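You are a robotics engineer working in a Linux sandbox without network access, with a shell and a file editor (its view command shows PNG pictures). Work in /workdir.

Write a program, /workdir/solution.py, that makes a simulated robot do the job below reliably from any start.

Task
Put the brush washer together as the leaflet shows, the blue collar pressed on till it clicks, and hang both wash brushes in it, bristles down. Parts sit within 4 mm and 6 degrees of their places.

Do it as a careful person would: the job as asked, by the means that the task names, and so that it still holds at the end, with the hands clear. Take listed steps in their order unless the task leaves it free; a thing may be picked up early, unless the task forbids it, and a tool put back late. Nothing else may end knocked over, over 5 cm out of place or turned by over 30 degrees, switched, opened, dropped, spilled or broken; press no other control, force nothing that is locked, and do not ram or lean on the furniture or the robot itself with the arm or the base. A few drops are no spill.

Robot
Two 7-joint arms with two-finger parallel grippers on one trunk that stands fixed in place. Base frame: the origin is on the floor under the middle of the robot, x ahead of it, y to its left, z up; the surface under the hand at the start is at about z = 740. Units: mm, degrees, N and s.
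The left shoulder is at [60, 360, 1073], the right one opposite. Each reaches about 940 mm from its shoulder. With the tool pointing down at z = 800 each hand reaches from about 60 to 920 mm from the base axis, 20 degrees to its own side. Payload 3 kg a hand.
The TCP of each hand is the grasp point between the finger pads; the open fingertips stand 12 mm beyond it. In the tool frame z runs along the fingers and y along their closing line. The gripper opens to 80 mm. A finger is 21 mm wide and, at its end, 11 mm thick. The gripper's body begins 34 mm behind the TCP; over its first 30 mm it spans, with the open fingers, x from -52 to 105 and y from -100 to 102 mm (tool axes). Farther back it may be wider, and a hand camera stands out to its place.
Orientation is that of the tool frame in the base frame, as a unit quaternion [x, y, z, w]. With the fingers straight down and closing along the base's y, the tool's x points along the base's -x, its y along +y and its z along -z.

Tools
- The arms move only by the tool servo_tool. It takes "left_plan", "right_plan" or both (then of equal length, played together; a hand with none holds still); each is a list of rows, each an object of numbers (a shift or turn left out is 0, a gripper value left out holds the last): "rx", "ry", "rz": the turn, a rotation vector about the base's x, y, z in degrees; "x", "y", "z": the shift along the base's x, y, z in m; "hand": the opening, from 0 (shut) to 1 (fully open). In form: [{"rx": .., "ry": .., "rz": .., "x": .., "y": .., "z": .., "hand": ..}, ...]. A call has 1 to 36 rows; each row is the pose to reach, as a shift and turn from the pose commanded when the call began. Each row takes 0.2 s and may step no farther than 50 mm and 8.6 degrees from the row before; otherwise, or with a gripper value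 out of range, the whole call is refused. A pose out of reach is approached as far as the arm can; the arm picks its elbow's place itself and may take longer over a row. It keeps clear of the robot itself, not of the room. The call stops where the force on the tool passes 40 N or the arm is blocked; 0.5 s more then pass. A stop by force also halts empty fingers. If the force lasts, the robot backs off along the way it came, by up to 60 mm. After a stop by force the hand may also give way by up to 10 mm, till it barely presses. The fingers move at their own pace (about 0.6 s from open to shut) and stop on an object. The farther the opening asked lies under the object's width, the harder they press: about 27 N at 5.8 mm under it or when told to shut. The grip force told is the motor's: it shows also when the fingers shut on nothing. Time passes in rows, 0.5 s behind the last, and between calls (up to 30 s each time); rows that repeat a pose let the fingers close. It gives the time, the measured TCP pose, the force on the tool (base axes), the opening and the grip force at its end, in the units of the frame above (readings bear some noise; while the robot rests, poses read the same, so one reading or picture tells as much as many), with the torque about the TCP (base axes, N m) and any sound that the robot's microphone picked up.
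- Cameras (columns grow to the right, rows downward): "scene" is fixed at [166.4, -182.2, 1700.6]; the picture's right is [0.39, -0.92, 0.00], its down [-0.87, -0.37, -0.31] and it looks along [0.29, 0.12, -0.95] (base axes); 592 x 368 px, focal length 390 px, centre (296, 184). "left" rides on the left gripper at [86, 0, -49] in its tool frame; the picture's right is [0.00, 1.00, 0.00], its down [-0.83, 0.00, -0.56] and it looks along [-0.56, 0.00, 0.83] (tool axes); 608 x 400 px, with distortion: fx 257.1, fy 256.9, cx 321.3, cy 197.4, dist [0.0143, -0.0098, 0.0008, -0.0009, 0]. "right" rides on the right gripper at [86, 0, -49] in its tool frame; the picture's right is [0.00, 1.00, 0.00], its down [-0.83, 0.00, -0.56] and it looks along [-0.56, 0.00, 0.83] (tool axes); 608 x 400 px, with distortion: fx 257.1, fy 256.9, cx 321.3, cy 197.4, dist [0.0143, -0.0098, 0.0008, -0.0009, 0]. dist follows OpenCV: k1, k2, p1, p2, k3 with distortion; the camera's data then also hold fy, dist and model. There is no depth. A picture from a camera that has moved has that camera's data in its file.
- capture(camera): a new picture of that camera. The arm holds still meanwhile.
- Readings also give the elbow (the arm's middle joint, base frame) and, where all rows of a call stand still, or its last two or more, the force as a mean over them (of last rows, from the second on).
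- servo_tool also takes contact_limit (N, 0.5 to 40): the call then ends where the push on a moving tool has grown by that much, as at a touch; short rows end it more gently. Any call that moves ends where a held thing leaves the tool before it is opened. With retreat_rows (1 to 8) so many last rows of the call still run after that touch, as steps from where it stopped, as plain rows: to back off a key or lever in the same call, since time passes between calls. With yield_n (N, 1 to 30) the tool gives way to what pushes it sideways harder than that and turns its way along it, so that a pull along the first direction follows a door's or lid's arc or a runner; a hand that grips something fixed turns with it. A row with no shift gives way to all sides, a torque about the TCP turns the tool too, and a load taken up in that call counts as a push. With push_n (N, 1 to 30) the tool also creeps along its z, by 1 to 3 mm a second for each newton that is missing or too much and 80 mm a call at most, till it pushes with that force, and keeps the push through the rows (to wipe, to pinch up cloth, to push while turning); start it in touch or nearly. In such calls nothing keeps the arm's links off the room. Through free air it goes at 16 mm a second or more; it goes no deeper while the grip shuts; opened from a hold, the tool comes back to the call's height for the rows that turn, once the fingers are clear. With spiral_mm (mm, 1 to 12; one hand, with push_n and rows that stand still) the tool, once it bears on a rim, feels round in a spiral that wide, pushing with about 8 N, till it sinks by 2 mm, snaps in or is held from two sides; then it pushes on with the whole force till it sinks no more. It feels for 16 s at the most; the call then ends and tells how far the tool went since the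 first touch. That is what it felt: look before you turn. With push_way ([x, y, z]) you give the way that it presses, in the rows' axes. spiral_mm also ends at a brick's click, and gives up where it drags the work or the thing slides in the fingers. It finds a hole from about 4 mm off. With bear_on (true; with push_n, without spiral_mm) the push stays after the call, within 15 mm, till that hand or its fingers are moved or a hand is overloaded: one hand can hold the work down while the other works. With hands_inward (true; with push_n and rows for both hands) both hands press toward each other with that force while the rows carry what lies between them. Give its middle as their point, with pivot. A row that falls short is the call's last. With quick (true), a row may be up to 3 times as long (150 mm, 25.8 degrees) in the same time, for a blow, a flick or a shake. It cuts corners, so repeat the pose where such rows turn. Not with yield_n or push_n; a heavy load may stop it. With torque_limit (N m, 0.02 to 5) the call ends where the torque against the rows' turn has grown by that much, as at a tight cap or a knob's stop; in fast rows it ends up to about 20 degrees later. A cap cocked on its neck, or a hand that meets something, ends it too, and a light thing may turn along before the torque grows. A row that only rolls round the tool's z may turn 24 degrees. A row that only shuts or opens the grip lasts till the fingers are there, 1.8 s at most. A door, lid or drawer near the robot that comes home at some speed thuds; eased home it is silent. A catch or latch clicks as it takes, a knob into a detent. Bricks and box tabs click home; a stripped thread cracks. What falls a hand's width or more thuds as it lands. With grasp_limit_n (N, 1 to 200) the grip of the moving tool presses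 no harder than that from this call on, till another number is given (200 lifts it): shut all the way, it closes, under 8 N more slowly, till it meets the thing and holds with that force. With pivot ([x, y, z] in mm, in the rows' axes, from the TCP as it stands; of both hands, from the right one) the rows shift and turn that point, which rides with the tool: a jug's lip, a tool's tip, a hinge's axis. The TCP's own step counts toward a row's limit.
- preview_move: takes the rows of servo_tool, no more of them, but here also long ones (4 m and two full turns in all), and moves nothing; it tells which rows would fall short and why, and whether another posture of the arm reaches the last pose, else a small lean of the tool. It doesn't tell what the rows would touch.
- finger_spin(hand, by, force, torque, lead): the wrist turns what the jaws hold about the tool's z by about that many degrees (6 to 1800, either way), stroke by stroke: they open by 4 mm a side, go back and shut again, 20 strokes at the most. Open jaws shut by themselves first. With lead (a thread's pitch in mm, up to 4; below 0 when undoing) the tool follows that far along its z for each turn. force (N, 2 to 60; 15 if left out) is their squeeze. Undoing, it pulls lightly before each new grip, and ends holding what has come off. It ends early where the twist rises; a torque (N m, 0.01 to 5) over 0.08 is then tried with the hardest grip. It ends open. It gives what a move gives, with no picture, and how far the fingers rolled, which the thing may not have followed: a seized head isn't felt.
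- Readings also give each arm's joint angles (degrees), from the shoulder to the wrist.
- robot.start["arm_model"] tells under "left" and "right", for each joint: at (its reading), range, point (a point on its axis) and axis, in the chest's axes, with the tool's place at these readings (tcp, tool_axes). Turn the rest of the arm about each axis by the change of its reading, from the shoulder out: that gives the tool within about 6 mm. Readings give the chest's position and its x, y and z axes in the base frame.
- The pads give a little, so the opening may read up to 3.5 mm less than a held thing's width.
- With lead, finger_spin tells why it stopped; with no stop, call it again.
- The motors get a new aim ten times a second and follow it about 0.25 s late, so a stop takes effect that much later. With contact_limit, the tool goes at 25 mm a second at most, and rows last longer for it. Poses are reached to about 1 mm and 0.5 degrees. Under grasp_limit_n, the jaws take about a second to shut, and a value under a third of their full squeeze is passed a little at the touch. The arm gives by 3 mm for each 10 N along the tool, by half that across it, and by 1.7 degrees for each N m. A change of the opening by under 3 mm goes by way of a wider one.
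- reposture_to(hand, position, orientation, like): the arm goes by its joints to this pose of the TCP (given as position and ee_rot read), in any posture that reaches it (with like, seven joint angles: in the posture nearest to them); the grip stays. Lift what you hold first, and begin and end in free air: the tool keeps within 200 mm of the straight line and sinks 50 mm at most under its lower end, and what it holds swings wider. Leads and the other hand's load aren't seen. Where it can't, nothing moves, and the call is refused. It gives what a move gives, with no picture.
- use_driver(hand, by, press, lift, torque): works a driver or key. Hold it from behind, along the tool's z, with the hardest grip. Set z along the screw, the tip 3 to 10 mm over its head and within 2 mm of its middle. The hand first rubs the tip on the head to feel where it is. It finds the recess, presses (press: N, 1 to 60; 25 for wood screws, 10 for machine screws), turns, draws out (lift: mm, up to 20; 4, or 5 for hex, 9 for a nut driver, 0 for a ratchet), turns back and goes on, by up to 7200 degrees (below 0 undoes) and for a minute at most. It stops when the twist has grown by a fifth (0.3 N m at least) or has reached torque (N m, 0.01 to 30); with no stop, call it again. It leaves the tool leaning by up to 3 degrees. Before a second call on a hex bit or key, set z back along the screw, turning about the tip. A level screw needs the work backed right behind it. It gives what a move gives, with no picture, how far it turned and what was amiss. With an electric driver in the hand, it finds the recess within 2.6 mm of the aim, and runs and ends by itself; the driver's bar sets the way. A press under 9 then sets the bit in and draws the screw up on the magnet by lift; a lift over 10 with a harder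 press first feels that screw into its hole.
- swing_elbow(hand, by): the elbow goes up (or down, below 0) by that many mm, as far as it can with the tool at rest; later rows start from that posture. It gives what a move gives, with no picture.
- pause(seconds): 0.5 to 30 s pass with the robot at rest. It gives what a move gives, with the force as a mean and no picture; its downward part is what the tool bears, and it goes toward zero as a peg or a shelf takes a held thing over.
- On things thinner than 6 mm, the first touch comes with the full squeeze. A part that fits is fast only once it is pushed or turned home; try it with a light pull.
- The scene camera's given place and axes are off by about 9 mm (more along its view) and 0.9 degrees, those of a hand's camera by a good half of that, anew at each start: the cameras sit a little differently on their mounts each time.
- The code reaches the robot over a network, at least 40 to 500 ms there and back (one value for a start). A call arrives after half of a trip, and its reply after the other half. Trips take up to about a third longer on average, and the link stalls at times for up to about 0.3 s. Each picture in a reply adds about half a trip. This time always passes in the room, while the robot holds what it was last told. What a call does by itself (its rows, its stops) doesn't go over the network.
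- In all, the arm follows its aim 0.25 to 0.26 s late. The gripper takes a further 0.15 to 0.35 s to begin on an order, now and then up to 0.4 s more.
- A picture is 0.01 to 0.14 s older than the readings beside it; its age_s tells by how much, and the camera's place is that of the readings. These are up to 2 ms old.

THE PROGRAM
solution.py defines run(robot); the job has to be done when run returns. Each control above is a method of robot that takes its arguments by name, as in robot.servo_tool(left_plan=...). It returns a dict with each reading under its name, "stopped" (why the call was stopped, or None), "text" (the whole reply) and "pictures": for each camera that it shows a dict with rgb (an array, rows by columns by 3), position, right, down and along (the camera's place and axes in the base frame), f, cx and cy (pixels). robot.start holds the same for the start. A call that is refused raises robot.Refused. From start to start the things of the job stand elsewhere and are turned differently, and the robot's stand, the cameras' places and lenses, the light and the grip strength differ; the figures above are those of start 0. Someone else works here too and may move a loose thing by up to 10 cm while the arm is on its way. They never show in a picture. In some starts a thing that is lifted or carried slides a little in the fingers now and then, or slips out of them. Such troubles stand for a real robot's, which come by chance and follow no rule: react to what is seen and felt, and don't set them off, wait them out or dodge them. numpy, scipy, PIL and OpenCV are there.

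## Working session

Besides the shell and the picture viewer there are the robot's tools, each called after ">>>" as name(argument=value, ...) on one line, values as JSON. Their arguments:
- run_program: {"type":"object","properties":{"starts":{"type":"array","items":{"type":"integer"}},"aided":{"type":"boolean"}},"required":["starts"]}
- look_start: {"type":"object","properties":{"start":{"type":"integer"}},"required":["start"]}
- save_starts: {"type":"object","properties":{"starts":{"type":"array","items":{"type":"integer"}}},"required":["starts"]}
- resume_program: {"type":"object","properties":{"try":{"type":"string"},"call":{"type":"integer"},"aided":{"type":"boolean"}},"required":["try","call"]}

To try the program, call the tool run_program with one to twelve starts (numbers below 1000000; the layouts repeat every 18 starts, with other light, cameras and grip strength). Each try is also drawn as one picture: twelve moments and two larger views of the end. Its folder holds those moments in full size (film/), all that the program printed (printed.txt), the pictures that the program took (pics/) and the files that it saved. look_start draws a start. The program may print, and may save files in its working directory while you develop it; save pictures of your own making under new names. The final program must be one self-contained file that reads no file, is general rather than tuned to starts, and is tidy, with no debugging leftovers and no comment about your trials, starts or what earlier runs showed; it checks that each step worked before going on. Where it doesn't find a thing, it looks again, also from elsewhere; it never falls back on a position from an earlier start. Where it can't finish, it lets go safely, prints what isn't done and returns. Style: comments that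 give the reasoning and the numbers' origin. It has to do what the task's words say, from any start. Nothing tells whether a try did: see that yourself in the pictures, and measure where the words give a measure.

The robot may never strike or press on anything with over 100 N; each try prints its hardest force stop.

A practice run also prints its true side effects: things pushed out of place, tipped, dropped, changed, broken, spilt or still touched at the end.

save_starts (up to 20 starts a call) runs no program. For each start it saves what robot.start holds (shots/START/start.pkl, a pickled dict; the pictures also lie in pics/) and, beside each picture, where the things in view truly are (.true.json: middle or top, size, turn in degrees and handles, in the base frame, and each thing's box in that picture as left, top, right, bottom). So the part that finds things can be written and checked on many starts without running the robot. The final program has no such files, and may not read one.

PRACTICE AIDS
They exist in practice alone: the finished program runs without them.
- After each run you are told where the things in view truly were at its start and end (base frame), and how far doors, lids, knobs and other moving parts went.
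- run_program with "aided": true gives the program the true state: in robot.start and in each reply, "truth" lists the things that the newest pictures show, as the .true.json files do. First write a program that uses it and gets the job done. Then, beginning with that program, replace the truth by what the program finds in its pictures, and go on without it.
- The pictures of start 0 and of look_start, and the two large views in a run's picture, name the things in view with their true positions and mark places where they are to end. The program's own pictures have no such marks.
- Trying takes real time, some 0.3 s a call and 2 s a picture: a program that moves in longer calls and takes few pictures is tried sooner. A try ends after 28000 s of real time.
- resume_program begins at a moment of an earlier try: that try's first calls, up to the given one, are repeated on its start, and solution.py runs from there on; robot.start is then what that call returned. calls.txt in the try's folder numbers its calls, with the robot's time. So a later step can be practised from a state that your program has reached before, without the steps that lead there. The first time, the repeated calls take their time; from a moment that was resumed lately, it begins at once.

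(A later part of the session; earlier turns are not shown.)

```bash
cd /workdir && sed -n 262,335p src/h_job.py
```

```text
    def pick(self, name):
        """Takes a part so that it can go into the washer. If it lies too awkwardly, it is first brought elsewhere."""
        for detours in range(3):
            thing, (depth, _, fall) = self.things[name], HANDLING[name]
            plan_for = functools.partial(plan_pick, self.room, self.arms, thing, shunned=self.failed_grips)
            if name == 'collar' and thing.T[2, 2] < 0:      # upside down, it need only be lifted, to be handed over
                plan = plan_for(shift(0, 0, 80) @ likenesses(thing), 0, 0)
            else:
                plan = plan_for(seats(name, self.things), depth, fall)
            awkward = plan is None or (plan[0] > 11 and name != 'collar' and not detours)       # the usual cost is 2 to 8
            if awkward and (detour := plan_for(free_spots(self.room, thing), 10, 6)):
                self.lay_down(self.take(thing, *detour[1:]))
            elif plan:
                return self.take(thing, *plan[1:])
            else:
                self.drag(thing)
            self.seek(name)
        raise Setback(f'no grip on the {name} leads to its place')

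    def drag(self, thing):
        """Draws a part that leaves the fingers no room into the open, with shut fingertips pressed on its top."""
        self.doubted.add(thing.name)
        ways, cost = drags(self.room, thing)
        arm = max(self.arms, key=lambda arm: arm.side * thing.middle[1])
        arm.make_room()
        arm.grip(0)
        _, start, end = ways[arm.go(ways, cost, margin=10)]
        if arm.line(shift(0, 0, -6) @ start, contact_limit=3):
            pressed = shift(0, 0, -1.5) @ arm.T     # the arm's give turns this into about 5 N
            arm.play([pressed, *paced([pressed, end @ inv(start) @ pressed], 5)], contact_limit=15)
        print('   dragged', arm.T[:3, 3], start[:3, 3], end[:3, 3], arm.force, arm.reply['stopped']) # DEV
        arm.line(shift(0, 0, 50) @ arm.T, contact_limit=10)

    def take(self, thing, arm, lie, grip):
        name, thing.T = thing.name, lie
        tool = lie @ grip.tool
        # Till the part is in the hand, any setback means that it is sought anew and this grip is thought less of.
        self.doubted.add(name)
        self.failed_grips.append((arm, tool))
        arm.make_room()
        far = np.array(stand_offs(self.room, name, tool, grip.width))
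        arm.go([[withdrawn(tool, d), tool, shift(0, 0, 60) @ tool] for d in far], far / 25, 10, opening_for(grip.width))
        # It is looked at from close by, and again between the fingers, as someone may have moved it meanwhile.
        for _ in range(2):
            if not self.still_there(thing, arm.look()):
                raise Setback(f'the {name} is not where it was')
            tool = thing.T @ grip.tool
            # A fingertip that grazes the bench in the last 3 mm is near enough.
            if max(apart(arm.T, tool)) > 1.5 and arm.line(tool, contact_limit=6) and max(apart(arm.T, tool)) > 3:
                raise Setback(f'the hand touched something on its way to the {name}')
        arm.grip(0)
        print('   gap', arm.gap, 'miss', offset(tool, arm.T), arm.force) # DEV
        if not max(THINNEST, grip.width - 4.5) < arm.gap < grip.width + 3:      # the pads give by up to 3.5 mm
            raise Setback(f'the fingers did not close on the {name} as they should')
        self.doubted.discard(name)
        self.failed_grips.pop()
        arm.load, arm.width = name, grip.width
        arm.hold = grip.hold if grip.width < PINCH else squared(inv(arm.T) @ thing.T)
        gripped, tools = arm.T, [shift(0, 0, up) @ arm.T for up in range(60, 200, 20)]
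        free = self.room.clearance(carried(part_balls(name, arm.hold), tools), skip=[name]) > 12
        if arm.line(tools[free.argmax()], contact_limit=10):
            arm.line(gripped, contact_limit=5)
            self.failed_grips.append((arm, tool))
            self.let_go(arm)
            raise Setback(f'the {name} is caught on something')
        return arm

    def hand_over(self, giver):
        """Passes the collar, pinched by its skirt, to the other hand, which takes it by the neck."""
        taker, grip, collar = giver.other, grips('collar')[0], self.things['collar']
        giver.make_room()
        # The hands meet high over the board. Both point downward by 18 degrees, as the pinch leans by twice that.
        spots = apply(self.things['board'].T, [(x, 0, z) for z in (250, 300) for x in (-40, -100, 20)])
        giver.go([frame(3 * heading(-90 * giver.side) - Z, Z, spot) for spot in spots], np.arange(6) / 3)
```

```bash
cd /workdir && cat src/g_plan.py src/b_parts.py
```

```text
# ------------------------------------------------- choosing grips and places

# depth: how far a part goes down from first meeting the washer; press: the force (N) that seats it, if its
# own weight doesn't; fall: how far it may be left to slide down by itself where the hand doesn't fit lower.
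Handling = namedtuple('Handling', 'depth press fall')
HANDLING = {'sieve': Handling(POT_RIM - POT_FLOOR, 0, 14), 'collar': Handling(8, 28, 0),
            'post': Handling(SOCKET_TOP - SOCKET_FLOOR, 12, 0), 'hanger': Handling(CAP_DEPTH, 12, 0),
            'yellow': Handling(SHOULDER, 0, 8), 'green': Handling(SHOULDER, 0, 8)}
LEEWAY = 1.5        # the least gap that is planned for: the arm lands within about 1 mm
END_FOR_END = shift(0, 0, POST_LENGTH) @ turn(Y, 180)

# tool: the tool's pose in the part's frame; width: the part's thickness there; flaw: how far it is from the ideal;
# hold: the part's pose in the tool frame once the fingers are shut.
Grip = namedtuple('Grip', 'tool width flaw hold')
PINCH = 4.0         # a grip on anything thinner is a mere pinch, good only for turning a part back


def opening_for(width):
    """The fingers' gap to come at a part: 8 mm to spare on either side."""
    return min(80.0, width + 16 + 5 * (width > 50))


def grips(name):
    """The ways to hold a part. The fingers close across its axis, at the height z, and `lean` off that axis;
    on a lying part they are drawn `back` to keep their tips off the bench."""
    if name == 'sieve':     # by the knob, or by the stem if it has toppled and the knob lies on the bench
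        holds = [(lean, 77, 12.6) for lean in (0, 20, 45, 60)] + [(lean, z, 5) for lean in (66, 75, 83) for z in (45, 53)]
        rows = [(spin, side * lean, z, 0, width, lean / 20) for spin, side in ((0, 1), (180, -1)) for lean, z, width in holds]
    elif name == 'collar':  # by the neck, the tips just over the flange
        rows = [(0, lean, 25 + abs(lean) / 6, 0, 59, abs(lean) / 4) for lean in (0, 12, -12)]
    elif name == 'hanger':  # by the cap, so that the push goes straight down the post
        rows = [(spin, side * lean, z, back, 18.4, lean / 20 + abs(z - 25) / 2 + back / 3 + 0.3 * (spin % 180 > 0))
                for spin in (0, 90, 180, 270) for side in (1, -1) for lean in (0, 15, 30, 45, 57, 66, 75)
                for z in (23, 25, 27, 29) for back in ((0, 4, 7) if lean > 45 else (0,))]
    else:
        # These lie flat and must end upright. Gripped at a slant, the hand points downward at both ends of the trip.
        # A brush is best held by its thick part; the lower holds only serve to shift it.
        holds = ([(z, 10, (z - 86) / 50) for z in (86, 100, 112, 120)] if name == 'post' else
                 [(121, 14, 0), (126, 14, 0.1), (111, 14, 1), (177, 6.6, 4), (82, 8.6, 2), (38, 7.8, 4)])
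        rows = [(spin + roll, side * lean, z, back, width, flaw + abs(lean - 57) / 14 + abs(roll) / 5 + back / 4)
                for spin in (0, 90, 180, 270) for roll in ((0,) if name == 'post' else (0, 10, -10))
                for side in (1, -1) for lean in (50, 57, 61, 66, 75, 85, 105) for z, width, flaw in holds
                for back in (3.5, 5, 7, 9, 11, 12.5)]
    tools = [turn(Z, spin) @ shift(np.sign(lean) * back, 0, z) @ turn(Y, lean) @ DOWN for spin, lean, z, back, *_ in rows]
    return [Grip(tool, width, flaw, inv(tool)) for tool, (*_, width, flaw) in zip(tools, rows)] + pinches(name)


def pinches(name):
    """The ways to take an overturned part by an edge, with the last 6 mm of the pads."""
    if name == 'sieve':     # by its disc, outside the feet; pads that meet it askew turn it straight
        def tool(side, skew):
            return shift(35.5, 0, 11.4) @ turn(Y, skew) @ frame(-X, side * Y) @ shift(0, 0, -9)
        return [Grip(tool(side, skew), 2.2, 5 + skew / 6, inv(tool(side, 0))) for side in (1, -1) for skew in (0, 12, 24)]
    if name == 'collar':    # by its skirt, leaning as far as the camera on the low side allows
        tools = [shift(0, side * 46.15, -9.6) @ turn(Y, -37) for side in (1, -1)]
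        return [Grip(tool, 3.3, 5, inv(tool)) for tool in tools]
    return []


def likenesses(thing):
    """The poses that describe a part as well as its own: a round one spun about its axis, the post end for end."""
    if thing.name in ('sieve', 'collar'):
        return [thing.T @ turn(Z, spin) for spin in range(0, 360, 20)]
    return [thing.T] + [thing.T @ END_FOR_END] * (thing.name == 'post')


def squared(hold):
    """A part's pose in the tool frame as the pads force it: its axis midway between them, its sides flat on them."""
    T = frame(hold[:3, 2] * (1, 0, 1), Y, hold[:3, 3] * (1, 0, 1))
    return T @ turn(Z, 90 * round(bearing((inv(T) @ hold)[:3, 0]) / 90))


def seat(name, things, like):
    """Where a part belongs in the washer. Of the turns that its symmetry allows, the one nearest to `like` is taken."""
    pot = things['pot'].T
    if name in ('sieve', 'collar'):
        return frame(Z, like[:3, 0], apply(pot, (0, 0, POT_FLOOR if name == 'sieve' else COLLAR_SEAT)))
    if name == 'post':
        return pot @ shift(SOCKET_X, 0, SOCKET_FLOOR) @ turn(Z, 90 * round(bearing((inv(pot) @ like)[:3, 0]) / 90))
    if name == 'hanger':
        post = things['post'].T
        return post @ turn(Z, 90 * round(bearing((inv(post) @ pot)[:3, 0]) / 90)) @ shift(0, 0, POST_LENGTH - CAP_DEPTH)
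    return frame(Z, like[:3, 0], apply(things['hanger'].T, (HOLE_X[name], 0, BAR_THICK)) - SHOULDER * Z)


def seats(name, things):
    step = {'hanger': 360, 'post': 90, 'sieve': 30, 'collar': 30}.get(name, 20)
    return np.array([seat(name, things, things['pot'].T @ turn(Z, spin)) for spin in range(0, 360, step)])


def withdrawn(tools, far):
    """The tools drawn back along their fingers."""
    return tools @ shift(0, 0, -far)


def landings(room, name, hold, width, places, depth, fall):
    """For a part held so: the tool's way from above each place down into it and out again, and a cost for how
    tight that is (inf if the hand doesn't fit)."""
    balls = hand_balls(min(80, width + 12))
    ways, cost = np.tile(np.eye(4), (len(places), 3, 1, 1)), np.full(len(places), np.inf)
    for short in np.unique([0, fall / 2, fall]):
        tools = shift(0, 0, short) @ places @ inv(hold)
        gap = np.minimum.reduce([room.clearance(carried(balls, poses), skip=[name])
                                 for poses in (shift(0, 0, depth / 2) @ tools, tools, withdrawn(tools, 45))])
        new = np.where(gap > LEEWAY, 4 / np.maximum(gap, 1) + short / 4, np.inf)
        better = new < cost
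        ways[better] = np.stack([shift(0, 0, depth + 40 - short) @ tools, tools, withdrawn(tools, 45)], 1)[better]
        cost[better] = new[better]
    return ways, cost + 5 * (1 - places[:, 2, 2])       # a part is best laid down as it will sit


def stand_offs(room, name, tool, width):
    """The distances from which the open hand can come straight at a grip."""
    far = np.array([0, 15, 32, 50, 70, 95, 125, 160])
    gap = room.clearance(carried(hand_balls(opening_for(width)), [withdrawn(tool, d) for d in far]), skip=[name])
    return list(far[(np.minimum.accumulate(gap) > LEEWAY) & (gap > 13) & (far >= 50)])


def open_grips(room, thing, shunned=()):
    """The grips that the hand has room for on a part as it lies, best first: (cost, the part's pose, grip)."""
    name, options = thing.name, []
    for lie in likenesses(thing):
        downward = [grip for grip in grips(name) if (lie @ grip.tool)[2, 2] < -0.5]
        for width in {grip.width for grip in downward}:
            some = [grip for grip in downward if grip.width == width]
            tools = lie @ np.array([grip.tool for grip in some])
            gap = room.clearance(carried(hand_balls(opening_for(width)), tools), skip=[name])
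            # Only the pads may touch the part itself.
            gap[part_clearance(carried(hand_balls(width + 5), tools), Thing(name, lie)) < 0.8] = 0
            options += [(grip.flaw + 3 / room_left + 2 * sum(max(apart(tool, T)) < 8 for _, T in shunned), lie, grip)
                        for grip, tool, room_left in zip(some, tools, gap) if room_left > LEEWAY]
    # Grips that differ only by a few mm are alike to the arm, so just the best of each kind is kept.
    kinds, tools = [], np.empty((0, 4, 4))
    for option in sorted(options, key=lambda option: option[0]):
        tool = option[1] @ option[2].tool
        if len(kinds) < 48 and (np.abs(tools - tool)[:, :3] > (0.1, 0.1, 0.1, 8)).any((1, 2)).all():
            lifted = carried(hand_balls(option[2].width), [shift(0, 0, up) @ tool for up in range(0, 61, 12)])
            if room.clearance(lifted, skip=[name]).min() > LEEWAY and stand_offs(room, name, tool, option[2].width):
                kinds, tools = kinds + [option], np.concatenate([tools, [tool]])
    return kinds


def plan_pick(room, arms, thing, places, depth, fall, shunned=()):
    """The best arm and grip to take a part to one of the places: (cost, arm, the part's pose, grip), or None."""
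    kinds, best = open_grips(room, thing, shunned), None
    landed = {}
    for arm in arms if kinds else ():
        tools = np.array([lie @ grip.tool for _, lie, grip in kinds])
        q, cost = arm.rate(np.stack([withdrawn(tools, 70), tools, shift(0, 0, 60) @ tools], 1))
        cost += np.array([kind[0] for kind in kinds]) + sum(who is arm for who, _ in shunned)
        resting = np.hstack(arm.other.body(arm.other.chain.postures([arm.other.rest], arm.other.q)[0]))[0]
        cost[spacing(np.hstack(arm.body(q)), resting) < APART] = np.inf
        tried = 0
        for i in np.argsort(cost)[:np.isfinite(cost).sum()]:
            if best and (cost[i] >= best[0] or tried > 3):
                break
            _, lie, grip = kinds[i]
            if i not in landed:
                landed[i] = landings(room, thing.name, grip.hold, grip.width, places, depth, fall)
            ways, tight = landed[i]
            fits = np.isfinite(tight)
            if fits.any():
                tried += 1
                total = cost[i] + (tight[fits] + arm.rate(ways[fits])[1]).min()
                if total < (best[0] if best else np.inf):
                    best = total, arm, lie, grip
    if best: print('   plan', thing.name, best[1].hand, 'cost %.1f' % best[0], 'grip at', best[3].tool[:3, 3], 'along', best[3].tool[:3, 2], 'x', best[3].tool[:3, 0]) # DEV
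    return best


def free_spots(room, thing, tool=None):
    """Poses in which a part could be laid down on the board, where there is the most room round it."""
    name, board = thing.name, room.things['board'].T
    others = np.vstack([apply(other.T, SKIN[other.name]) for other in room.parts([name])])
    spots = apply(board, [(x, y, 0) for x in range(-90, 91, 30) for y in range(-180, 181, 30)])
    spots = spots[np.argsort(-np.minimum(cdist(spots[:, :2], others[:, :2]).min(1), 170) + np.abs(spots[:, 1]) / 20)]
    if name in ('sieve', 'collar'):     # set down on its rim the sieve rights itself, from up to about 70 degrees
        attitudes = [turn(Y, -tip) for tip in ((0, 25, 48) if name == 'sieve' else (0,))]
    elif name == 'hanger':
        attitudes = [turn(X, roll) for roll in (0, 90, -90)]
    else:       # level, with the side up that the hand is on
        up = Z if abs(thing.T[2, 2]) < 0.5 or tool is None else -tool[:3, 2]
        attitudes = [turn(Y, -90) @ turn(Z, -90 * round(bearing(up @ thing.T[:3, :3]) / 90) if name == 'post'
                                         else -bearing(up @ thing.T[:3, :3]))]
    poses = []
    for attitude in attitudes:
        middle, low = apply(attitude, MIDDLE[name]), apply(attitude, SKIN[name])[:, 2].min()
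        laid = np.array([shift(spot) @ turn(Z, yaw) @ shift(-middle[0], -middle[1], -low) @ attitude
                         for spot in spots[:30] for yaw in range(0, 360, 45)])
        # Lifted off the board, it must have room to the sides as well.
        raised = carried(part_balls(name, np.eye(4)), shift(0, 0, 14) @ laid)
        poses += list(laid[room.clearance(raised, skip=[name]) > 12][:16])
    return np.array(poses)


def drags(room, thing):
    """The tool's ways to come down on a part's middle and draw it to where it can be gripped, and their costs."""
    name, back = thing.name, inv(thing.T)
    above = thing.middle + 100 * Z
    top = above - Z * min(100, *(solid.first_hit(apply(back, above), -back[None, :3, 2])[0] for solid in thing.solids))
    # The fingertips are wider than the part, so they are set off toward its freer side.
    touch = max((top + 12 * Z + 6 * heading(way) for way in range(0, 360, 30)),
                key=lambda point: room.clearance(np.array([(*point, 0)]), skip=[name]))
    ways, cost = [], []
    for way, far in itertools.product(range(0, 360, 30), (22, 45, 85)):
        along = heading(bearing(room.things['board'].T[:3, 0]) + way)
        there = Thing(name, shift(far * along) @ thing.T)
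        track = [shift(share * far * along + 6 * Z) @ thing.T for share in (0.2, 0.6, 1)]      # its floor is no hindrance
        free = room.clearance(carried(part_balls(name, np.eye(4)), track), skip=[name]).min() > 0
        # The bench ends just before the board, so the part must not come near that edge.
        options = open_grips(room, there) if free and apply(inv(room.things['board'].T), there.middle)[0] > -130 else []
        for spin in range(0, 360, 45):
            start = shift(touch) @ turn(Z, spin) @ DOWN
            ways.append([shift(0, 0, 50) @ start, start, shift(far * along) @ start])
            fits = room.clearance(carried(hand_balls(0), ways[-1]), skip=[name]).min() > LEEWAY
            cost.append(options[0][0] + 40 / len(options) + far / 40 if options and fits else np.inf)
    return np.array(ways), np.array(cost)


def watch_poses(target, points, blockers, across):
    """Poses from which a camera sees the points round a target, and their costs. A good one is near, not blocked
    by any of the balls, and looks square to `across`, the way in which the part may slide in the fingers."""
    poses, costs = [], []
    for toward in range(-180, 180, 15):
        for dip in (22, 33, 45):
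            for distance in (210, 250, 300, 370):
                eye = (viewpoint(target, toward, dip, distance) @ MOUNT)[:3, 3]
                rays = unit(points - eye)
                along = np.clip((blockers[:, :3] - eye) @ rays.T, 0, np.linalg.norm(points - eye, axis=1))
                off = np.linalg.norm(eye + along[..., None] * rays - blockers[:, None, :3], axis=2) - blockers[:, 3:]
                cost = (8 * (off.min(0) < 1).mean() + 1 / (1.15 - (heading(toward) @ across) ** 2)
                        + (distance - 210) / 70 + (dip - 22) / 25)
                for roll in (0, 40, -40):
                    poses.append(viewpoint(target, toward, dip, distance, roll))
                    costs.append(cost + abs(roll) / 80)
    return poses, np.array(costs)


# ----------------------------------------------------------------- the parts
# All sizes were measured by fitting these shapes to close pictures from several sides.

ORDER = ('sieve', 'collar', 'post', 'hanger', 'yellow', 'green')       # the leaflet's steps 2 to 6
BEARER = {'sieve': 'pot', 'collar': 'pot', 'post': 'pot', 'hanger': 'post', 'yellow': 'hanger', 'green': 'hanger'}
PLAY = (0.7, 0.7, 0.5, 0.8, 0.8, 1.5)       # how far post and hanger may shift and turn in their joints

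BOARD_THICK, BOARD_RIM = 10.7, np.array([(165, 240, 0), (-165, 240, 0), (-165, -240, 0), (165, -240, 0)])
PLATE_TOP, POT_FLOOR, POT_RIM = 7.5, 11.5, 76.3
COLLAR_SEAT = POT_RIM - 8
SOCKET_X, SOCKET_FLOOR, SOCKET_TOP = 61.0, 13.5, 47.5
POST_LENGTH = 131.0
BAR_THICK, CAP_TOP, CAP_DEPTH = 11.8, 25.6, 22.0
HOLE_X = {'yellow': -44.0, 'green': -78.0}      # the leaflet hangs the yellow brush next to the post
SHOULDER = 99.3                                 # from a brush's tip to the step that it hangs by
HANGER_SEAT = SOCKET_FLOOR + POST_LENGTH - CAP_DEPTH
PLACE = {'sieve': (0, 0, POT_FLOOR), 'collar': (0, 0, COLLAR_SEAT), 'post': (SOCKET_X, 0, SOCKET_FLOOR),
         'hanger': (SOCKET_X, 0, HANGER_SEAT),
         **{name: (SOCKET_X + x, 0, HANGER_SEAT + BAR_THICK - SHOULDER) for name, x in HOLE_X.items()}}
THINNEST = 0.6                                  # fingers shut on nothing read up to 0.3

BRUSH = [Lathe([(0, 0), (2.4, 7), (3.5, 14), (3.7, 27.3), (4.3, 59.4), (4.3, SHOULDER), (7, SHOULDER), (7, 131.5),
                (4.55, 135.5), (4.25, 160), (2.7, 186.7), (0, 188.7)], rings=(3, 4, 6), step=2.5)]

# Each part's z axis points up as it will sit in the washer.
SHAPES = {
    # Origin under the pot's middle, x toward the socket. The plate's lower edges drown in its shadow.
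    'pot': [Box((-55, -55, 0), (78, 55, PLATE_TOP), 1.3, creases=False, foot=False),
            Lathe([(0, PLATE_TOP), (44, PLATE_TOP), (44, POT_RIM - 0.6), (43.4, POT_RIM), (41.4, POT_RIM),
                   (40.8, POT_RIM - 0.6), (40.8, POT_FLOOR), (0, POT_FLOOR)], rings=(5,)),
            Box((SOCKET_X - 9.3, -9.3, PLATE_TOP), (SOCKET_X + 9.3, 9.3, SOCKET_TOP), step=2.5, foot=False),
            Line(square(SOCKET_X, 0, SOCKET_TOP, 10.55), step=2)],
    # Origin between its feet, which hide under the disc.
    'sieve': [Lathe([(0, 10.3), (38.5, 10.3), (38.5, 12.5), (2.5, 12.5), (2.5, 65), (5.3, 65), (6.3, 66), (6.3, 83),
                     (4.3, 85), (0, 85)], rings=(2,), step=2.5)],
    'collar': [Lathe([(44.5, 0), (47.8, 0), (47.8, 10.6), (46.8, 11.6), (29.5, 11.6), (29.5, 25.2), (26.3, 25.2),
                      (26.3, 8), (44.5, 8)], rings=(5, 6), step=3)],
    'post': [Box((-5, -5, 0), (5, 5, POST_LENGTH), 0.3, step=2.5)],
    # Origin in the mouth of the square hole under the cap, the arm along -x.
    'hanger': [Box((-90, -12, 0), (9.3, 12, BAR_THICK), step=3),
               Box((-9.2, -9.2, BAR_THICK), (9.2, 9.2, CAP_TOP), step=2.5, foot=False)]
    + [Line(circle(x, 0, BAR_THICK, 5.05)) for x in HOLE_X.values()],
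    'yellow': BRUSH,
    'green': BRUSH,
    # Origin in the middle of its top, x across it and away from the robot. The block hides what lies behind it.
    'board': [Line(BOARD_RIM, step=10), Box((-165, -240, -BOARD_THICK), (165, 240, -2), step=1000, creases=False, foot=False)],
    # Origin under the middle of its lower edge, x away from the robot; the sheet leans back by 30 degrees.
    'leaflet': [Line([(0, -210, 5), (0, 210, 5), (150.5, 210, 265), (150.5, -210, 265)], (-0.87, 0, 0.5), step=10)],
}


def skin(solids):
    """Points all over a shape, about 8 mm apart."""
    points = np.vstack([solid.edges(900 * side)[0] for solid in solids for side in (X, Y)])
    return points[np.unique(np.round(points / 8), axis=0, return_index=True)[1]]


SKIN = {name: skin(solids) for name, solids in SHAPES.items()}
SKIN['sieve'] = np.vstack([SKIN['sieve'], circle(0, 0, 0, 30, 12)])        # its feet
BOUNDS = {name: Box(points.min(0) - 5, points.max(0) + 5, step=1000) for name, points in SKIN.items()}
MIDDLE = {'pot': (0, 0, 38), 'sieve': (0, 0, 12), 'collar': (0, 0, 12), 'post': (0, 0, POST_LENGTH / 2),
          'hanger': (-40, 0, 6), 'yellow': (0, 0, 110), 'green': (0, 0, 110), 'board': (0, 0, 0), 'leaflet': (0, 0, 0)}
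```

```bash
cd /workdir && cat src/d_find.py
```

```text
# ------------------------------------------------------------ finding a thing

# Hue and least saturation of the painted parts. The wood is duller than the yellow brush in any light.
PAINT = {'collar': (215, 0.45), 'hanger': (3, 0.4), 'yellow': (49, 0.58), 'green': (135, 0.35)}

# How each thing may lie, likeliest first: its turn about its x and y axes, and the bearings worth trying.
ROUND, ANY, FINE = [0], np.arange(0, 360, 10), np.arange(0, 360, 5)
LIES = {
    'board': [(0, 0, np.arange(-15, 15.1, 1.5))],
    'leaflet': [(0, 0, np.arange(-24, 24.1, 1.5))],
    'pot': [(0, 0, np.arange(0, 360, 6))],
    'sieve': [(0, 0, ROUND), (0, 16, ANY[::3]), (0, 36, ANY[::2])] + [(0, tip, FINE) for tip in (115, 105, 124)],
    'collar': [(0, 0, ROUND), (0, 12, ANY[::3]), (180, 0, ROUND), (0, 28, ANY[::3]), (180, 20, ANY[::3])],
    'post': [(0, 90, np.arange(0, 180, 3)), (0, 83, np.arange(0, 360, 3))],
    'hanger': [(0, 0, ANY), (0, 10, ANY), (0, -10, ANY), (20, 0, ANY), (-20, 0, ANY), (90, 0, ANY), (-90, 0, ANY),
               (180, 9, ANY)],
    'yellow': [(0, 90, np.arange(0, 360, 3))],
    'green': [(0, 90, np.arange(0, 360, 3))],
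}


def paint(view, name):
    """How much each pixel has the part's colour, from 0 to 1."""
    hue, saturation, value = cv2.split(cv2.cvtColor(view.smooth / 255, cv2.COLOR_RGB2HSV))
    off = np.abs((hue - PAINT[name][0] + 180) % 360 - 180)
    wide = 12 if name in ('yellow', 'hanger') else 30       # the brown ferrules lie between these two
    return (np.clip((wide - off) / 5 + 1, 0, 1) * np.clip((saturation - PAINT[name][1]) / 0.12 + 0.5, 0, 1)
            * np.clip(value / 0.05 - 1, 0, 1))


def painted_points(name):
    """Points well inside the painted bulk of a part."""
    if name == 'collar':
        return np.array(circle(0, 0, 9, 39, 16))
    if name == 'hanger':
        return np.array([(x, y, 6) for x in (-85, -64, -58, -30, -20, -10, 0) for y in (-5, 5)] + [(0, 0, 19)] * 2, float)
    return np.outer(np.arange(66, 175, 8), Z)


def colouring(thing, views, others):
    """How much of the part's colour the pictures show where it should be."""
    if thing.name not in PAINT:
        return 1.0
    P, seen = apply(thing.T, painted_points(thing.name)), []
    for view in views:
        pixels, C = view.project(P)
        keep = view.shows(pixels, C) & ~hidden(P, view.T[:3, 3], [o for o in others if o.name != thing.name])
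        if keep.any():
            seen += list(view.sample(pixels[keep][None], paint(view, thing.name))[0])
    return float(np.sum(seen) / (len(seen) + 1))


def belief(thing, views, others):
    """How well edges and colour bear out a pose. True poses score about 0.6 or more, false ones under 0.4."""
    local, agree = agreement(thing, views, others)
    # A handful of points may chance to lie before a like background, so they prove nothing.
    shown = [(agree[mark].sum() + 1) / (mark.sum() + 2) / 0.4 for mark in marks(thing.name, local) if mark.sum() > 7]
    return float(agree.sum() / (len(agree) + 8) * min(1.0, colouring(thing, views, others) / 0.5, *shown))


def marks(name, local):
    """Groups of a grey part's edge points that each have to show, as other rims resemble the rest: the post's
    ends; the sieve's disc, and its stem."""
    z = local[:, 2]
    return {'post': [np.abs(z - POST_LENGTH / 2) > POST_LENGTH / 2 - 1], 'sieve': [z < 13, z > 13]}.get(name, [])


class Chart:
    """The pictures laid out as maps of level planes. What truly lies in a plane falls on the same spot of its
    map from every camera. A map has 8 layers for edges of 8 directions, and one for the part's colour."""

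    CELL = 2.5

    def __init__(self, name, views, known, area):
        self.views, self.maps = views, {}
        # The maps reach beyond the area as far as the thing may stick out of it.
        self.border = int(np.linalg.norm(SKIN[name] - MIDDLE[name], axis=1).max() / self.CELL) + 4
        self.corner = np.array(area[0], float)
        self.size = tuple(((area[1] - self.corner) / self.CELL).astype(int))
        self.colours = [paint(view, name) if name in PAINT else np.ones(view.open.shape, np.float32) for view in views]
        self.free = [view.open.copy() for view in views]
        for view, free in zip(views, self.free):
            for thing in known:
                pixels, C = view.project(apply(thing.T, SKIN[thing.name]))
                if thing.name not in (name, 'board') and (C[:, 2] > 25).sum() > 2:
                    cv2.fillConvexPoly(free, cv2.convexHull(pixels[C[:, 2] > 25].round().astype(np.int32)), 0)
                elif (thing.name, name) == ('board', 'post'):       # its rim would outshine the grey post
                    rim = np.vstack([Line(BOARD_RIM - depth * Z, step=2).points for depth in (0, 5, BOARD_THICK)])
                    pixels, C = view.project(apply(thing.T, rim))
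                    for u, v in pixels[view.shows(pixels, C, 0)]:
                        cv2.circle(free, (round(u), round(v)), 2, 0, -1)

    def level(self, z):
        z = 3 * round(z / 3)
        if z not in self.maps:
            size = tuple(n + 2 * self.border for n in self.size)
            grid = (np.indices(size).reshape(2, -1).T - self.border) * self.CELL + self.corner
            P = np.column_stack([grid, np.full(len(grid), z)])
            total, weights = np.zeros((9, *size), np.float32), np.full(size, 0.05, np.float32)
            for view, free, colour in zip(self.views, self.free, self.colours):
                pixels, C = view.project(P)
                # A view counts by its pixels to the mm, which fall off with distance and slant.
                sharp = view.f[0] * abs(view.T[2, 3] - z) / (C * C).sum(1) * (C[:, 2] > 0.55 * np.linalg.norm(C, axis=1))
                u, v = pixels.T.reshape(2, *size).astype(np.float32)
                weight = cv2.erode(cv2.remap(free, u, v, cv2.INTER_NEAREST), None) * np.minimum(
                    sharp, 0.6).reshape(size).astype(np.float32)
                image = cv2.remap(view.smooth, u, v, cv2.INTER_LINEAR)
                dx, dy = cv2.Sobel(image, -1, 0, 1) / 4, cv2.Sobel(image, -1, 1, 0) / 4
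                # Doubled angles, as an edge and its reverse are the same edge.
                cos2, sin2 = (dx * dx - dy * dy).sum(2), 2 * (dx * dy).sum(2)
                power = np.hypot(cos2, sin2) + 1e-6
                strength = 1 - np.exp(-np.sqrt(power) / 30)
                for k in range(8):
                    match = np.maximum(0, -(cos2 * math.cos(k * np.pi / 4) + sin2 * math.sin(k * np.pi / 4)) / power)
                    total[k] += weight * strength * match ** 2
                total[8] += weight * cv2.remap(colour, u, v, cv2.INTER_LINEAR)
                weights += weight
            total /= weights
            # Hatching of all directions at once, as in print or clutter, is no sign of any one edge.
            total[:8] -= 0.5 * total[:8].mean(0)
            self.maps[z] = total
        return self.maps[z]

    def mean(self, points, layers):
        """The mean of the maps under these points, for each place that their origin could have."""
        total = np.zeros(self.size, np.float32)
        for point, layer in zip(points, layers):
            i, j = np.round(point[:2] / self.CELL).astype(int) + self.border
            total += self.level(point[2])[layer, i:i + self.size[0], j:j + self.size[1]]
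        return total / len(points)

    def scan(self, name, lie, floors, count):
        """The likeliest poses of a thing that lies in this way on one of the floors."""
        found = []
        for floor in floors:
            T = turn(Y, lie[1]) @ turn(X, lie[0])
            middle = apply(T, MIDDLE[name])
            low = 0 if name in ('board', 'leaflet') else apply(T, SKIN[name])[:, 2].min()
            thing = Thing(name, shift(-middle[0], -middle[1], floor - low) @ T)
            local, tangent = thing.edges(4000 * Z)
            P, along = apply(thing.T, local), tangent @ T[:3, :3].T
            keep = np.flatnonzero(~hidden(P, 4000 * Z, [thing]) & (np.abs(along[:, 2]) < 0.9) & (P[:, 2] < floor + 100))
            groups = [keep[np.linspace(0, len(keep) - 1, min(len(keep), 70)).astype(int)]]
            groups += [keep[mark] for mark in marks(name, local[keep])[:1]]
            for yaw in lie[2]:
                spin, score = turn(Z, yaw), 1.0
                layers = np.round((np.degrees(np.arctan2(along[:, 1], along[:, 0])) + yaw) / 22.5).astype(int) % 8
                for group in groups:
                    score = score * np.maximum(0, self.mean(apply(spin, P[group]), layers[group]))
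                if name in PAINT:
                    inside = apply(spin @ thing.T, painted_points(name))
                    score *= self.mean(inside, [8] * len(inside))
                for _ in range(3):
                    i, j = np.unravel_index(score.argmax(), self.size)
                    place = np.array([i, j]) * self.CELL + self.corner
                    found.append((score[i, j], place, yaw, shift(*place, 0) @ spin @ thing.T))
                    score[max(i - 8, 0):i + 9, max(j - 8, 0):j + 9] = 0
        best = []
        for score, place, yaw, T in sorted(found, key=lambda row: -row[0]):
            if score > 0.003 and all(norm(place - p) > 15 or abs((yaw - a + 180) % 360 - 180) > 35 for p, a, _ in best):
                best.append((place, yaw, T))
                if len(best) == count:
                    break
        return [T for _, _, T in best]


def lying(name, T):
    """A thing that rests about so: it may be elsewhere on the bench, but hardly higher, and only small things tip."""
    rise, tip = (2, 0.05) if name in ('board', 'leaflet', 'pot') else (5, 8)
    if name != 'hanger' and abs(T[2, 2]) < 0.9:     # the post lies on a face; round parts are given the same roll
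        T = frame(T[:3, 2], Z, T[:3, 3])
    return Thing(name, T, (12, 12, rise, tip, tip, 10), shift(apply(T, MIDDLE[name])))


def refine(thing, views, others, reaches=(6, 4, 3, 2, 1.5, 1.5)):
    """Fits one thing with the cameras held fast, and tells how well it is borne out."""
    fit([thing], views, others, reaches, cameras=0)
    return belief(thing, views, others)


def polish(thing, views, others, trials, enough):
    """Fits a thing, and unless it is then well borne out, fits it again from each trial pose and keeps the best."""
    score = refine(thing, views, others)
    for trial in trials:
        if score > enough:
            break
        before, thing.T = thing.T, trial
        borne = refine(thing, views, others, (8, 6, 4, 3, 2, 1.5))
        thing.T, score = (thing.T, borne) if borne > score + 0.01 else (before, score)
    return score


def jostled(thing, axes, steps):
    """The thing's pose shifted and turned by each of the steps, either way, in the frame `axes`."""
    return [nudged(axes, sign * np.array(step, float)) @ inv(axes) @ thing.T for step in steps for sign in (1, -1)]


def find(name, views, known, area, floors, count=3, possible=lambda thing: True):
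    """The best possible pose for a thing in an area (its least and greatest x and y), and how well it is borne out."""
    chart, best, score = Chart(name, views[-6:], known, area), None, 0.0
    if name in PAINT:       # only where its colour is strongest is worth a close search
        colour = cv2.GaussianBlur(chart.level(floors[0] + 12)[8], (0, 0), 8)
        spots = (np.argwhere(colour >= 0.7 * colour.max()) - chart.border) * chart.CELL + chart.corner
        if colour.max() < 0.02:
            return None, 0.0
        chart = Chart(name, views[-6:], known, (spots.min(0) - 35, spots.max(0) + 35))
    for lie in LIES[name]:
        things = [lying(name, T) for T in chart.scan(name, lie, floors, count)]
        for borne, thing in sorted(((refine(thing, views, known), thing) for thing in things), key=lambda r: -r[0])[:3]:
            if name in ORDER and score < 0.6:
                thing = lying(name, thing.T)
                steps = [(*(5 * thing.T[:3, 2]), 0, 0, 0), (0, 0, 8, 0, 0, 0), (0, 0, 0, 7, 0, 0), (0, 0, 0, 0, 7, 0)]
                trials = [lying(name, T).T for T in jostled(thing, shift(thing.middle), steps)]
                borne = polish(thing, views, known, trials, 0.72)
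            if borne > score and possible(thing):
                best, score = thing, borne
        if score >= 0.6:
            break
    return best, score


def calibrate(pot, board, views):
    """Fits the cameras' mounts, with pot and board as the target. Returns how well the worst view bears the pot out."""
    for view in views:
        # The stated place may be too far off for the fit to catch, so the pot is first sought in each view alone.
        seen, _ = find('pot', [view], [], (pot.middle[:2] - 45, pot.middle[:2] + 45), [board.T[2, 3]], count=2)
        if seen is not None and angle(seen.T[:3, 0], pot.T[:3, 0]) < 10:
            view.noise.T = inv(view.stated @ view.mount.T) @ pot.T @ inv(seen.T) @ view.T
    fit([pot], views, reaches=(3, 3, 2), cameras=2)
    fit([board], views, [pot], reaches=(16, 10, 6, 4), cameras=0)
    fit([pot, board], views, reaches=(4, 3, 2, 1.5, 1.5), cameras=2)
    return min((support(pot, [view]) for view in views if len(view.outline(pot, [])[0]) > 60), default=0)
```

```bash
cd /workdir && cat src/f_room.py; cat dev/x_late.py; cat dev/logwrap.py
```

```text
# ------------------------------------------------------------------ the room

TABLE = 740.0       # stated with the task
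APART = 60.0        # the robot halts an arm whose hand comes within about 50 mm of the other one

# What is fixed to the board, and what stands round the bench, in the board's frame.
FIXTURES = [Box(lo, hi, step=1000) for lo, hi in (
    ((-165, -240, -BOARD_THICK), (165, 240, 0)),
    ((95, -38, 0), (125, -30, 8)), ((95, 40, 0), (125, 48, 8)),                 # the post's rests
    *(((x - 4, y - 10, 0), (x + 4, y + 10, 14)) for x in (-11.5, -113.5) for y in (-131, -196)),    # the brushes'
    ((300, -2000, 520), (2000, 2000, 2000)),        # a shelf
    ((530, -2000, 0), (2000, 2000, 2000)),          # the wall behind
    ((-2000, 680, 0), (2000, 2000, 2000)))]         # the wall on the left
SHEET = Box((0, -212, 0), (150, 212, 308), step=1000)       # the leaflet with its prop, in a frame that leans with it


_DBG = False # DEV
class Setback(Exception):
    """Something did not go as expected; the step has to be begun anew."""


class NoWay(Setback):
    """An arm cannot get where it should."""


class Missing(Setback):
    """A thing is nowhere on the bench."""


class Room:
    """Where the things are believed to be."""

    def __init__(self):
        self.things = {}
        self.doubted = set()        # things that have to be sought anew
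        self.latched = False        # whether the collar's catch holds

    def listen(self, reply):
        """The collar snaps as its catch takes, and pops as it lets go."""
        if reply.get('heard'): print('      heard', reply['heard']) # DEV
        for sound in re.findall('snap|pop', str(reply.get('heard'))):
            self.latched = sound == 'snap'
        return reply

    def parts(self, but=()):
        return [thing for name, thing in self.things.items() if name not in ('board', 'leaflet', *but)]

    def clearance(self, balls, skip=()):
        """The narrowest gap between each set of balls and the room, up to 60 mm, leaving out the things named."""
        P, radius = balls[..., :3].reshape(-1, 3), balls[..., 3].ravel()
        gap = np.minimum(60, P[:, 2] - radius - TABLE)
        obstacles = [(thing.T, BOUNDS[thing.name], thing.solids) for thing in self.parts(skip)]
        if 'board' in self.things:
            obstacles += [(self.things['board'].T, box, [box]) for box in FIXTURES]
        if 'leaflet' in self.things:
            obstacles.append((self.things['leaflet'].T @ turn(Y, 30), SHEET, [SHEET]))
        for T, bounds, solids in obstacles:
            local = apply(inv(T), P)
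            near = np.flatnonzero(np.maximum(bounds.lo - local, local - bounds.hi).max(1) - radius < gap)
            for solid in solids if len(near) else ():
                gap[near] = np.minimum(gap[near], solid.distance(local[near]) - radius[near])
        return gap.reshape(balls.shape[:-1]).min(-1)

    def bears(self, thing):
        """Whether a part touches something without reaching into it, as far as pictures can tell."""
        gaps = [part_clearance(part_balls(other.name, other.T), thing) for other in self.parts([thing.name])]
        return abs(min(self.clearance(part_balls(thing.name, thing.T), skip=[thing.name]), *gaps) + 1) < 3.5


def carried(balls, poses):
    """The balls as they lie in each of the poses."""
    poses = np.asarray(poses)
    P = balls[:, :3] @ poses[:, :3, :3].transpose(0, 2, 1) + poses[:, None, :3, 3]
    return np.concatenate([P, np.broadcast_to(balls[:, 3:], (*P.shape[:2], 1))], 2)


def part_balls(name, T):
    return np.column_stack([apply(T, SKIN[name]), np.ones(len(SKIN[name]))])


def part_clearance(sets, thing):
    """The narrowest gap between each set of balls and one thing."""
    P = apply(inv(thing.T), sets[..., :3].reshape(-1, 3))
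    gaps = BOUNDS[thing.name].distance(P)
    near = gaps < sets[..., 3].ravel() + 10
    gaps[near] = np.minimum.reduce([solid.distance(P[near]) for solid in thing.solids])
    return (gaps.reshape(sets.shape[:-1]) - sets[..., 3]).min(-1)


def spacing(sets, balls):
    """The narrowest gap between each set of balls and one other set."""
    gaps = cdist(sets[..., :3].reshape(-1, 3), balls[:, :3]) - balls[:, 3]
    return (gaps.min(1).reshape(sets.shape[:-1]) - sets[..., 3]).min(-1)


# ------------------------------------------------------------ moving one arm

class Arm:
    def __init__(self, robot, hand, room):
        self.robot, self.hand, self.room = robot, hand, room
        chest = pose(np.array(robot.start['chest axes']).T, robot.start['chest position'])
        self.side = 1 if hand == 'left' else -1
        self.chain = Chain(robot.start['arm_model'][hand], chest, self.side)
        self.mount = Unknown(np.eye(4), (5, 5, 5, 0.7, 0.7, 0.7))       # the stated doubt of the camera's place
        self.rest = shift((320, 440, 1090) if hand == 'left' else (290, -560, 1090)) @ DOWN     # high, beside the board
        self.other = None
        # The part in the fingers: its name, its pose in the tool frame and its thickness there.
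        self.load, self.hold, self.width = None, None, None
        self.read(robot.start)

    def read(self, reply):
        def value(key):
            return np.array(reply[f'{self.hand}_{key}'], float)

        self.T = pose(Rotation.from_quat(value('ee_rot')).as_matrix(), value('position'))
        self.q, self.gap = value('joint angles'), float(value('finger_gap'))
        self.force = value('mean force' if f'{self.hand}_mean force' in reply else 'force') # DEV
        self.torque = value('torque') # DEV
        self.squeeze, self.reply = float(value('grasp_force')), self.room.listen(reply)

    def play(self, poses, opening=None, **options):
        """Moves the tool through the poses and tells why it stopped, if it did."""
        poses, start, stopped = list(poses), self.T, None
        while poses and not stopped:
            rows = []
            # A row's turn is a rotation vector, so one call must stay short of half a turn.
            while poses and len(rows) < 36 and apart(poses[0], start)[1] < 165:
                last = poses.pop(0)
                step = np.r_[(last[:3, 3] - start[:3, 3]) / 1000, rotvec(last @ inv(start))]
                rows.append(dict(zip(('x', 'y', 'z', 'rx', 'ry', 'rz'), step.tolist())))
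                if opening is not None:
                    rows[-1]['hand'] = opening / 80
            try:
                self.read(self.robot.servo_tool(**{f'{self.hand}_plan': rows}, **options))
            except self.robot.Refused as refusal:
                raise Setback(f'a move was refused: {refusal}') from None
            start, stopped = last, self.reply['stopped'] or 'leant on' in self.reply['text'] and 'the arm was blocked'
            self.check_load()
        return stopped

    def check_load(self):
        if self.load and THINNEST < self.gap < self.width - 5:      # the fingers may still be closing
            stopped = self.reply['stopped']
            self.read(dict(self.robot.pause(seconds=1), stopped=stopped))
        if self.load and self.gap < THINNEST:
            print('      lost:', self.reply['stopped'], self.gap, self.T[:3, 3], _extra(self)) # DEV
            name, self.load = self.load, None
            self.room.things[name].T = self.T @ self.hold       # where it was last, to be sought from
            self.room.doubted.add(name)
            raise Setback(f'the {name} has slipped out of the fingers')

    def line(self, T, step=25, **options):
        """Goes straight to a pose. Two rows at rest let the arm catch up with its aim."""
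        for _ in range(2):
            stopped = self.play(paced([self.T, T], step) + [T, T], **options)
            if stopped or max(apart(self.T, T)) < 4:
                return stopped
            print('      short', apart(self.T, T), _extra(self)) # DEV
        raise Setback(f'the {self.hand} arm fell short')

    def press(self, force, travel):
        """Pushes down with up to this force, a mm a row. The arm itself gives by up to 0.3 mm a newton."""
        self.play([shift(0, 0, -far) @ self.T for far in range(1, round(travel + 0.3 * force) + 4)], contact_limit=force)

    def grip(self, opening):
        self.play([self.T] * 4, opening)

    def look(self):
        arms = (self, self.other)
        picture = self.room.listen(self.robot.capture(camera=self.hand))['pictures'][self.hand]
        return View(picture, self.hand, self.mount, {a.hand: a.T for a in arms}, {a.hand: a.gap for a in arms})

    def tool_balls(self):
        balls = hand_balls(self.gap)
        return np.vstack([balls, part_balls(self.load, self.hold)]) if self.load else balls

    def body(self, q):
        """The hand with its load, and the links, as balls for each posture."""
        return carried(self.tool_balls(), self.chain.forward(q)[0]), self.chain.balls(q)

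    def clearance(self, q):
        """For each posture the narrowest gap to the room, to the other arm and to this arm's own foot."""
        hand, links = self.body(q)
        body, other = np.hstack([hand, links]), np.hstack(self.other.body(self.other.q))[0]
        feet = np.array([(60, y, z, 105.0) for y in (-360, 360) for z in (780, 880, 980)])
        return np.minimum.reduce([self.room.clearance(body, skip=[self.load]), spacing(hand, feet),
                                  spacing(body, other) - (APART - 22)])

    def route(self, goal):
        """Postures that lead to the goal in the clear, or None. Tries the joints' straight way, then
        ways by higher or nearer stops, shortest first."""
        seeds = np.linspace(self.q, goal, 3)
        tools = self.chain.forward(seeds)[0]
        tools[1, :3, 3] = (tools[0, :3, 3] + tools[2, :3, 3]) / 2
        lifts = [(0, 0, 50), (0, 0, 120), (0, 120 * self.side, 100), (0, 0, 220), (-90, 0, 60), (-90, 0, 170), (70, 0, 150),
                 (0, 250 * self.side, 180)]
        stops, cost = self.chain.solve([shift(lift) @ T for T in tools for lift in lifts],
                                       np.repeat(seeds, len(lifts), 0), relax=False)
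        stops = np.vstack([self.q, goal, self.chain.postures([self.rest])[0], stops])
        room_left = self.clearance(stops)
        first, middle, last = ([i for i in range(3 + k * len(lifts), 3 + (k + 1) * len(lifts))
                                if np.isfinite(cost[i - 3]) and room_left[i] > 15] for k in range(3))
        ways = [[]] + [[a] for a in [2] + first + middle + last] + [[a, b] for a in first for b in last]
        ways += [[a, m, b] for a in first[:3] for m in middle + [2] for b in last[:3]]

        def span(a, b):     # the joints near the shoulder move the hand the most
            return norm((stops[a] - stops[b]) * (3, 3, 2, 2, 1, 1, 1))

        @functools.cache
        def leg(a, b):
            q = np.linspace(stops[a], stops[b], 3 + int(span(a, b) / 7))
            # 25 mm is kept on the way, but where an end is tighter the margin may grow from there.
            far = cdist(self.chain.forward(q)[0][:, :3, 3], tools[::2, :3, 3])
            return q if (self.clearance(q) > np.minimum(25, (room_left[:2] - 3 + 0.1 * far).min(1))).all() else None

        ways = [list(zip([0, *way], [*way, 1])) for way in ways]
        for way in sorted(ways, key=lambda way: sum(span(*ends) for ends in way)):
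            if all(leg(*ends) is not None for ends in way):
                return np.vstack([leg(*ends) for ends in way])
        return None

    def repose(self, q, T):
        """Goes to the pose T by the joints, into the posture q."""
        try:
            self.read(self.robot.reposture_to(hand=self.hand, position=T[:3, 3].tolist(), like=q.tolist(),
                                              orientation=Rotation.from_matrix(T[:3, :3]).as_quat().tolist()))
        except self.robot.Refused:
            return
        self.check_load()

    def follow(self, way, T, opening=None):
        """Leads the tool where these postures would, ending in the pose T, and tells whether it got there."""
        poses = [self.T, *self.chain.forward(way[1:-1])[0], T]
        stopped = self.play(paced(poses, 22 if self.load else 45) + [T], opening)
        if np.abs(self.q - way[-1]).max() > 25 or stopped: print('      follow', self.hand, self.q.round(), way[-1].round(), apart(self.T, T), stopped) # DEV
        if stopped and re.search('force|blocked', stopped):
            raise Setback(f'the {self.hand} arm met something on its way')
        # The robot picks its own posture, which may drift off the planned one and toward a joint's end.
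        strayed = np.abs(self.q - way[-1]).max() > 25 or max(apart(self.T, T)) > 6
        if strayed and self.clearance(np.linspace(self.q, way[-1], 12)).min() > 15:
            self.repose(way[-1], T)
        return max(apart(self.T, T)) < 8

    def links_clear(self, way):
        """Whether the links stay clear of the room on a way begun in the posture that the arm has really taken."""
        q = self.chain.solve(way, [self.q] * len(way), relax=False)[0]
        return self.room.clearance(self.chain.balls(q), skip=[self.load]).min() > 10

    def rate(self, ways):
        """For each way (poses to go through in straight lines) the posture to begin in, and the worst cost on it."""
        first, cost = self.chain.postures(ways[:, 0], self.q)
        q = first
        for k in range(ways.shape[1]):
            if k:
                before, (q, strain) = q, self.chain.solve(ways[:, k], q, relax=False)
                cost = np.maximum(cost, np.where(np.abs(q - before).max(1) < 60, strain, np.inf))
            cost[self.room.clearance(self.chain.balls(q), skip=[self.load]) < 12] = np.inf
        return first, cost

    def go(self, goals, cost=0.0, margin=20, opening=None):
        """Travels to the best of the poses that can be reached in the clear, and tells which that was.
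        A goal may also be a way to be taken next; the arm then goes to its first pose."""
        ways = np.array(goals).reshape(len(goals), -1, 4, 4)
        cost = np.zeros(len(ways)) + cost
        cost[self.room.clearance(carried(self.tool_balls(), ways[:, 0]), skip=[self.load]) < margin] = np.inf
        order = np.argsort(cost)[:np.isfinite(cost).sum()]
        for batch in (order[i:i + 30] for i in range(0, len(order), 30)):
            q, strain = self.rate(ways[batch])
            total = np.where(self.clearance(q) < margin, np.inf, cost[batch] + strain)
            if _DBG: print('go batch', self.hand, len(order), np.isfinite(strain).sum(), np.isfinite(total).sum()) # DEV
            for i in np.argsort(total)[:min(4, np.isfinite(total).sum())]:
                way = self.route(q[i])
                if _DBG: print('go', self.hand, batch[i], '%.1f' % total[i], q[i], 'route' if way is not None else None, self.clearance(np.array([self.q, q[i]]))) # DEV
                if way is not None and self.follow(way, ways[batch[i], 0], opening) and self.links_clear(ways[batch[i]]):
                    return batch[i]
        raise NoWay(f'the {self.hand} arm has no clear way')

    def park(self):
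        if apart(self.T, self.rest)[0] > 20:
            self.go([self.rest])

    def make_room(self):
        """Sends the other arm to its rest; if this one bars its way, this one goes first."""
        try:
            self.other.park()
        except NoWay:
            self.park()
            self.other.park()


def viewpoint(target, toward, dip, distance, roll=0):
    """The tool's pose for its camera to look at a point, along the bearing `toward` and down by `dip`."""
    sight = heading(toward) * np.cos(np.radians(dip)) - Z * np.sin(np.radians(dip))
    return frame(sight, heading(toward + 90), target - distance * sight) @ turn(Z, roll) @ inv(MOUNT)


# ---- development only: let go of parts near the end of their way, to rehearse the recovery
_rng = np.random.default_rng()
_LEFT = {n: _rng.uniform(0, 70) for n in ('collar', 'post', 'hanger')}
_play, _bring = Arm.play, Job.bring
_ON = []
def _bringing(self, arm):
    _ON[:] = [arm]
    try: return _bring(self, arm)
    finally: _ON.clear()
def _dropping(self, poses, opening=None, **options):
    globals()['_MAXN'] = 14
    poses, name = list(poses), self.load
    if name in _LEFT and self in _ON:
        far = _LEFT.pop(name)
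        i = next(i for i, T in enumerate(poses) if apart(T, poses[-1])[0] <= far)
        print('      letting go of', name, 'at', poses[i][:3, 3], 'from the end', far)
        start, rows = self.T, []
        if i > 30: _play(self, poses[:i - 30], opening, **options); poses, i, start = poses[i - 30:], 30, self.T
        for k, T in enumerate((poses + [poses[-1]] * 5)[:i + 5]):
            step = np.r_[(T[:3, 3] - start[:3, 3]) / 1000, rotvec(T @ inv(start))]
            rows.append(dict(zip(('x', 'y', 'z', 'rx', 'ry', 'rz'), step.tolist())))
            if k >= i - 1: rows[-1]['hand'] = min(80, self.width + 8) / 80
        self.read(self.robot.servo_tool(**{f'{self.hand}_plan': rows}))
        _play(self, [self.T] * 5, 0)
        return
    return _play(self, poses, opening, **options)
Arm.play, Job.bring = _dropping, _bringing


# ---- development only: record all calls for replay
import pickle as _pk, time as _tm, traceback as _tb
np.set_printoptions(suppress=True, linewidth=170, precision=2)
_run = run
import builtins as _b
_LOG = open('log.txt', 'w')
def print(*a, **k):
    _b.print(*a, **k, file=_LOG, flush=True)
    if not str(a[0]).startswith((' ', '--', '!!', 'calib')): _b.print(*a, **k)
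class _Rec:
    def __init__(s, r):
        s._r = r; s.start = dict(_STATE['start'], **r.start) if _STATE else r.start; s.Refused = r.Refused; s.log = [('start', {}, s._slim(s.start))]
    def _slim(s, d):
        d = dict(d)
        if d.get('pictures'):
            d['pictures'] = {k: dict(p, rgb=cv2.imencode('.png', np.asarray(p['rgb'], np.uint8))[1]) for k, p in d['pictures'].items()}
        return d
    def __getattr__(s, n):
        def f(**kw):
            try: d = getattr(s._r, n)(**kw)
            except s.Refused as e:
                s.log.append((n, kw, {'refused': str(e)})); print('   [refused]', n, str(e)[:200]); raise
            s.log.append((n, kw, s._slim(d))); return d
        return f
def run(robot):
    r = _Rec(robot); globals()['_R'] = r; t = _tm.time()
    try: _run(r)
    finally:
        _pk.dump(r.log, open('calls.pkl', 'wb')); print('calls', len(r.log), 'pictures', sum(l[0] == 'capture' for l in r.log), 'real %.0f cpu %.0f' % (_tm.time() - t, _tm.process_time()))
_STATE = None
def _checkpoint(job):
    n = len(_R.log) - 1 + (_STATE or {}).get('n', 0)
    print('-- call', n, 'clock', job.arms[0].reply.get('clock'), 'cpu %.0f' % _tm.process_time(), job.fitted)
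    _pk.dump(dict(n=n, things={k: t.T for k, t in job.things.items()}, mounts=[a.mount.T for a in job.arms], fitted=list(job.fitted), doubted=set(job.doubted), loads=[(a.load, a.hold, a.width) for a in job.arms],
                  start={k: v for k, v in _R.start.items() if k != 'pictures'}), open('state_%d.pkl' % n, 'wb'))
def _setback(job):
    print('!! setback at call', len(_R.log) - 1, [(a.hand, a.load, a.gap, a.T[:3, 3]) for a in job.arms], job.doubted)
    globals()['_N'] = globals().get('_N', 0) + 1
    if _N > _MAXN: job.TRIES = 0
_MAXN = 10
def _restore(job):
    if _STATE:
        job.things.update({k: lying(k, T) for k, T in _STATE['things'].items()}); job.fitted += _STATE['fitted']; job.surveyed = True; job.room.latched = 'collar' in job.fitted; job.doubted.update(_STATE.get('doubted', ()))
        for a, T, l in zip(job.arms, _STATE['mounts'], _STATE['loads']): a.mount.T = T; a.load, a.hold, a.width = l
def _extra(arm):
    return {k: (v[:150] if isinstance(v, str) else v) for k, v in arm.reply.items() if k not in ('text', 'pictures', 'clock', 'truth', 'stopped', 'stops so far') and not k.startswith(('left_', 'right_', 'chest')) and 'allow' not in k}
```

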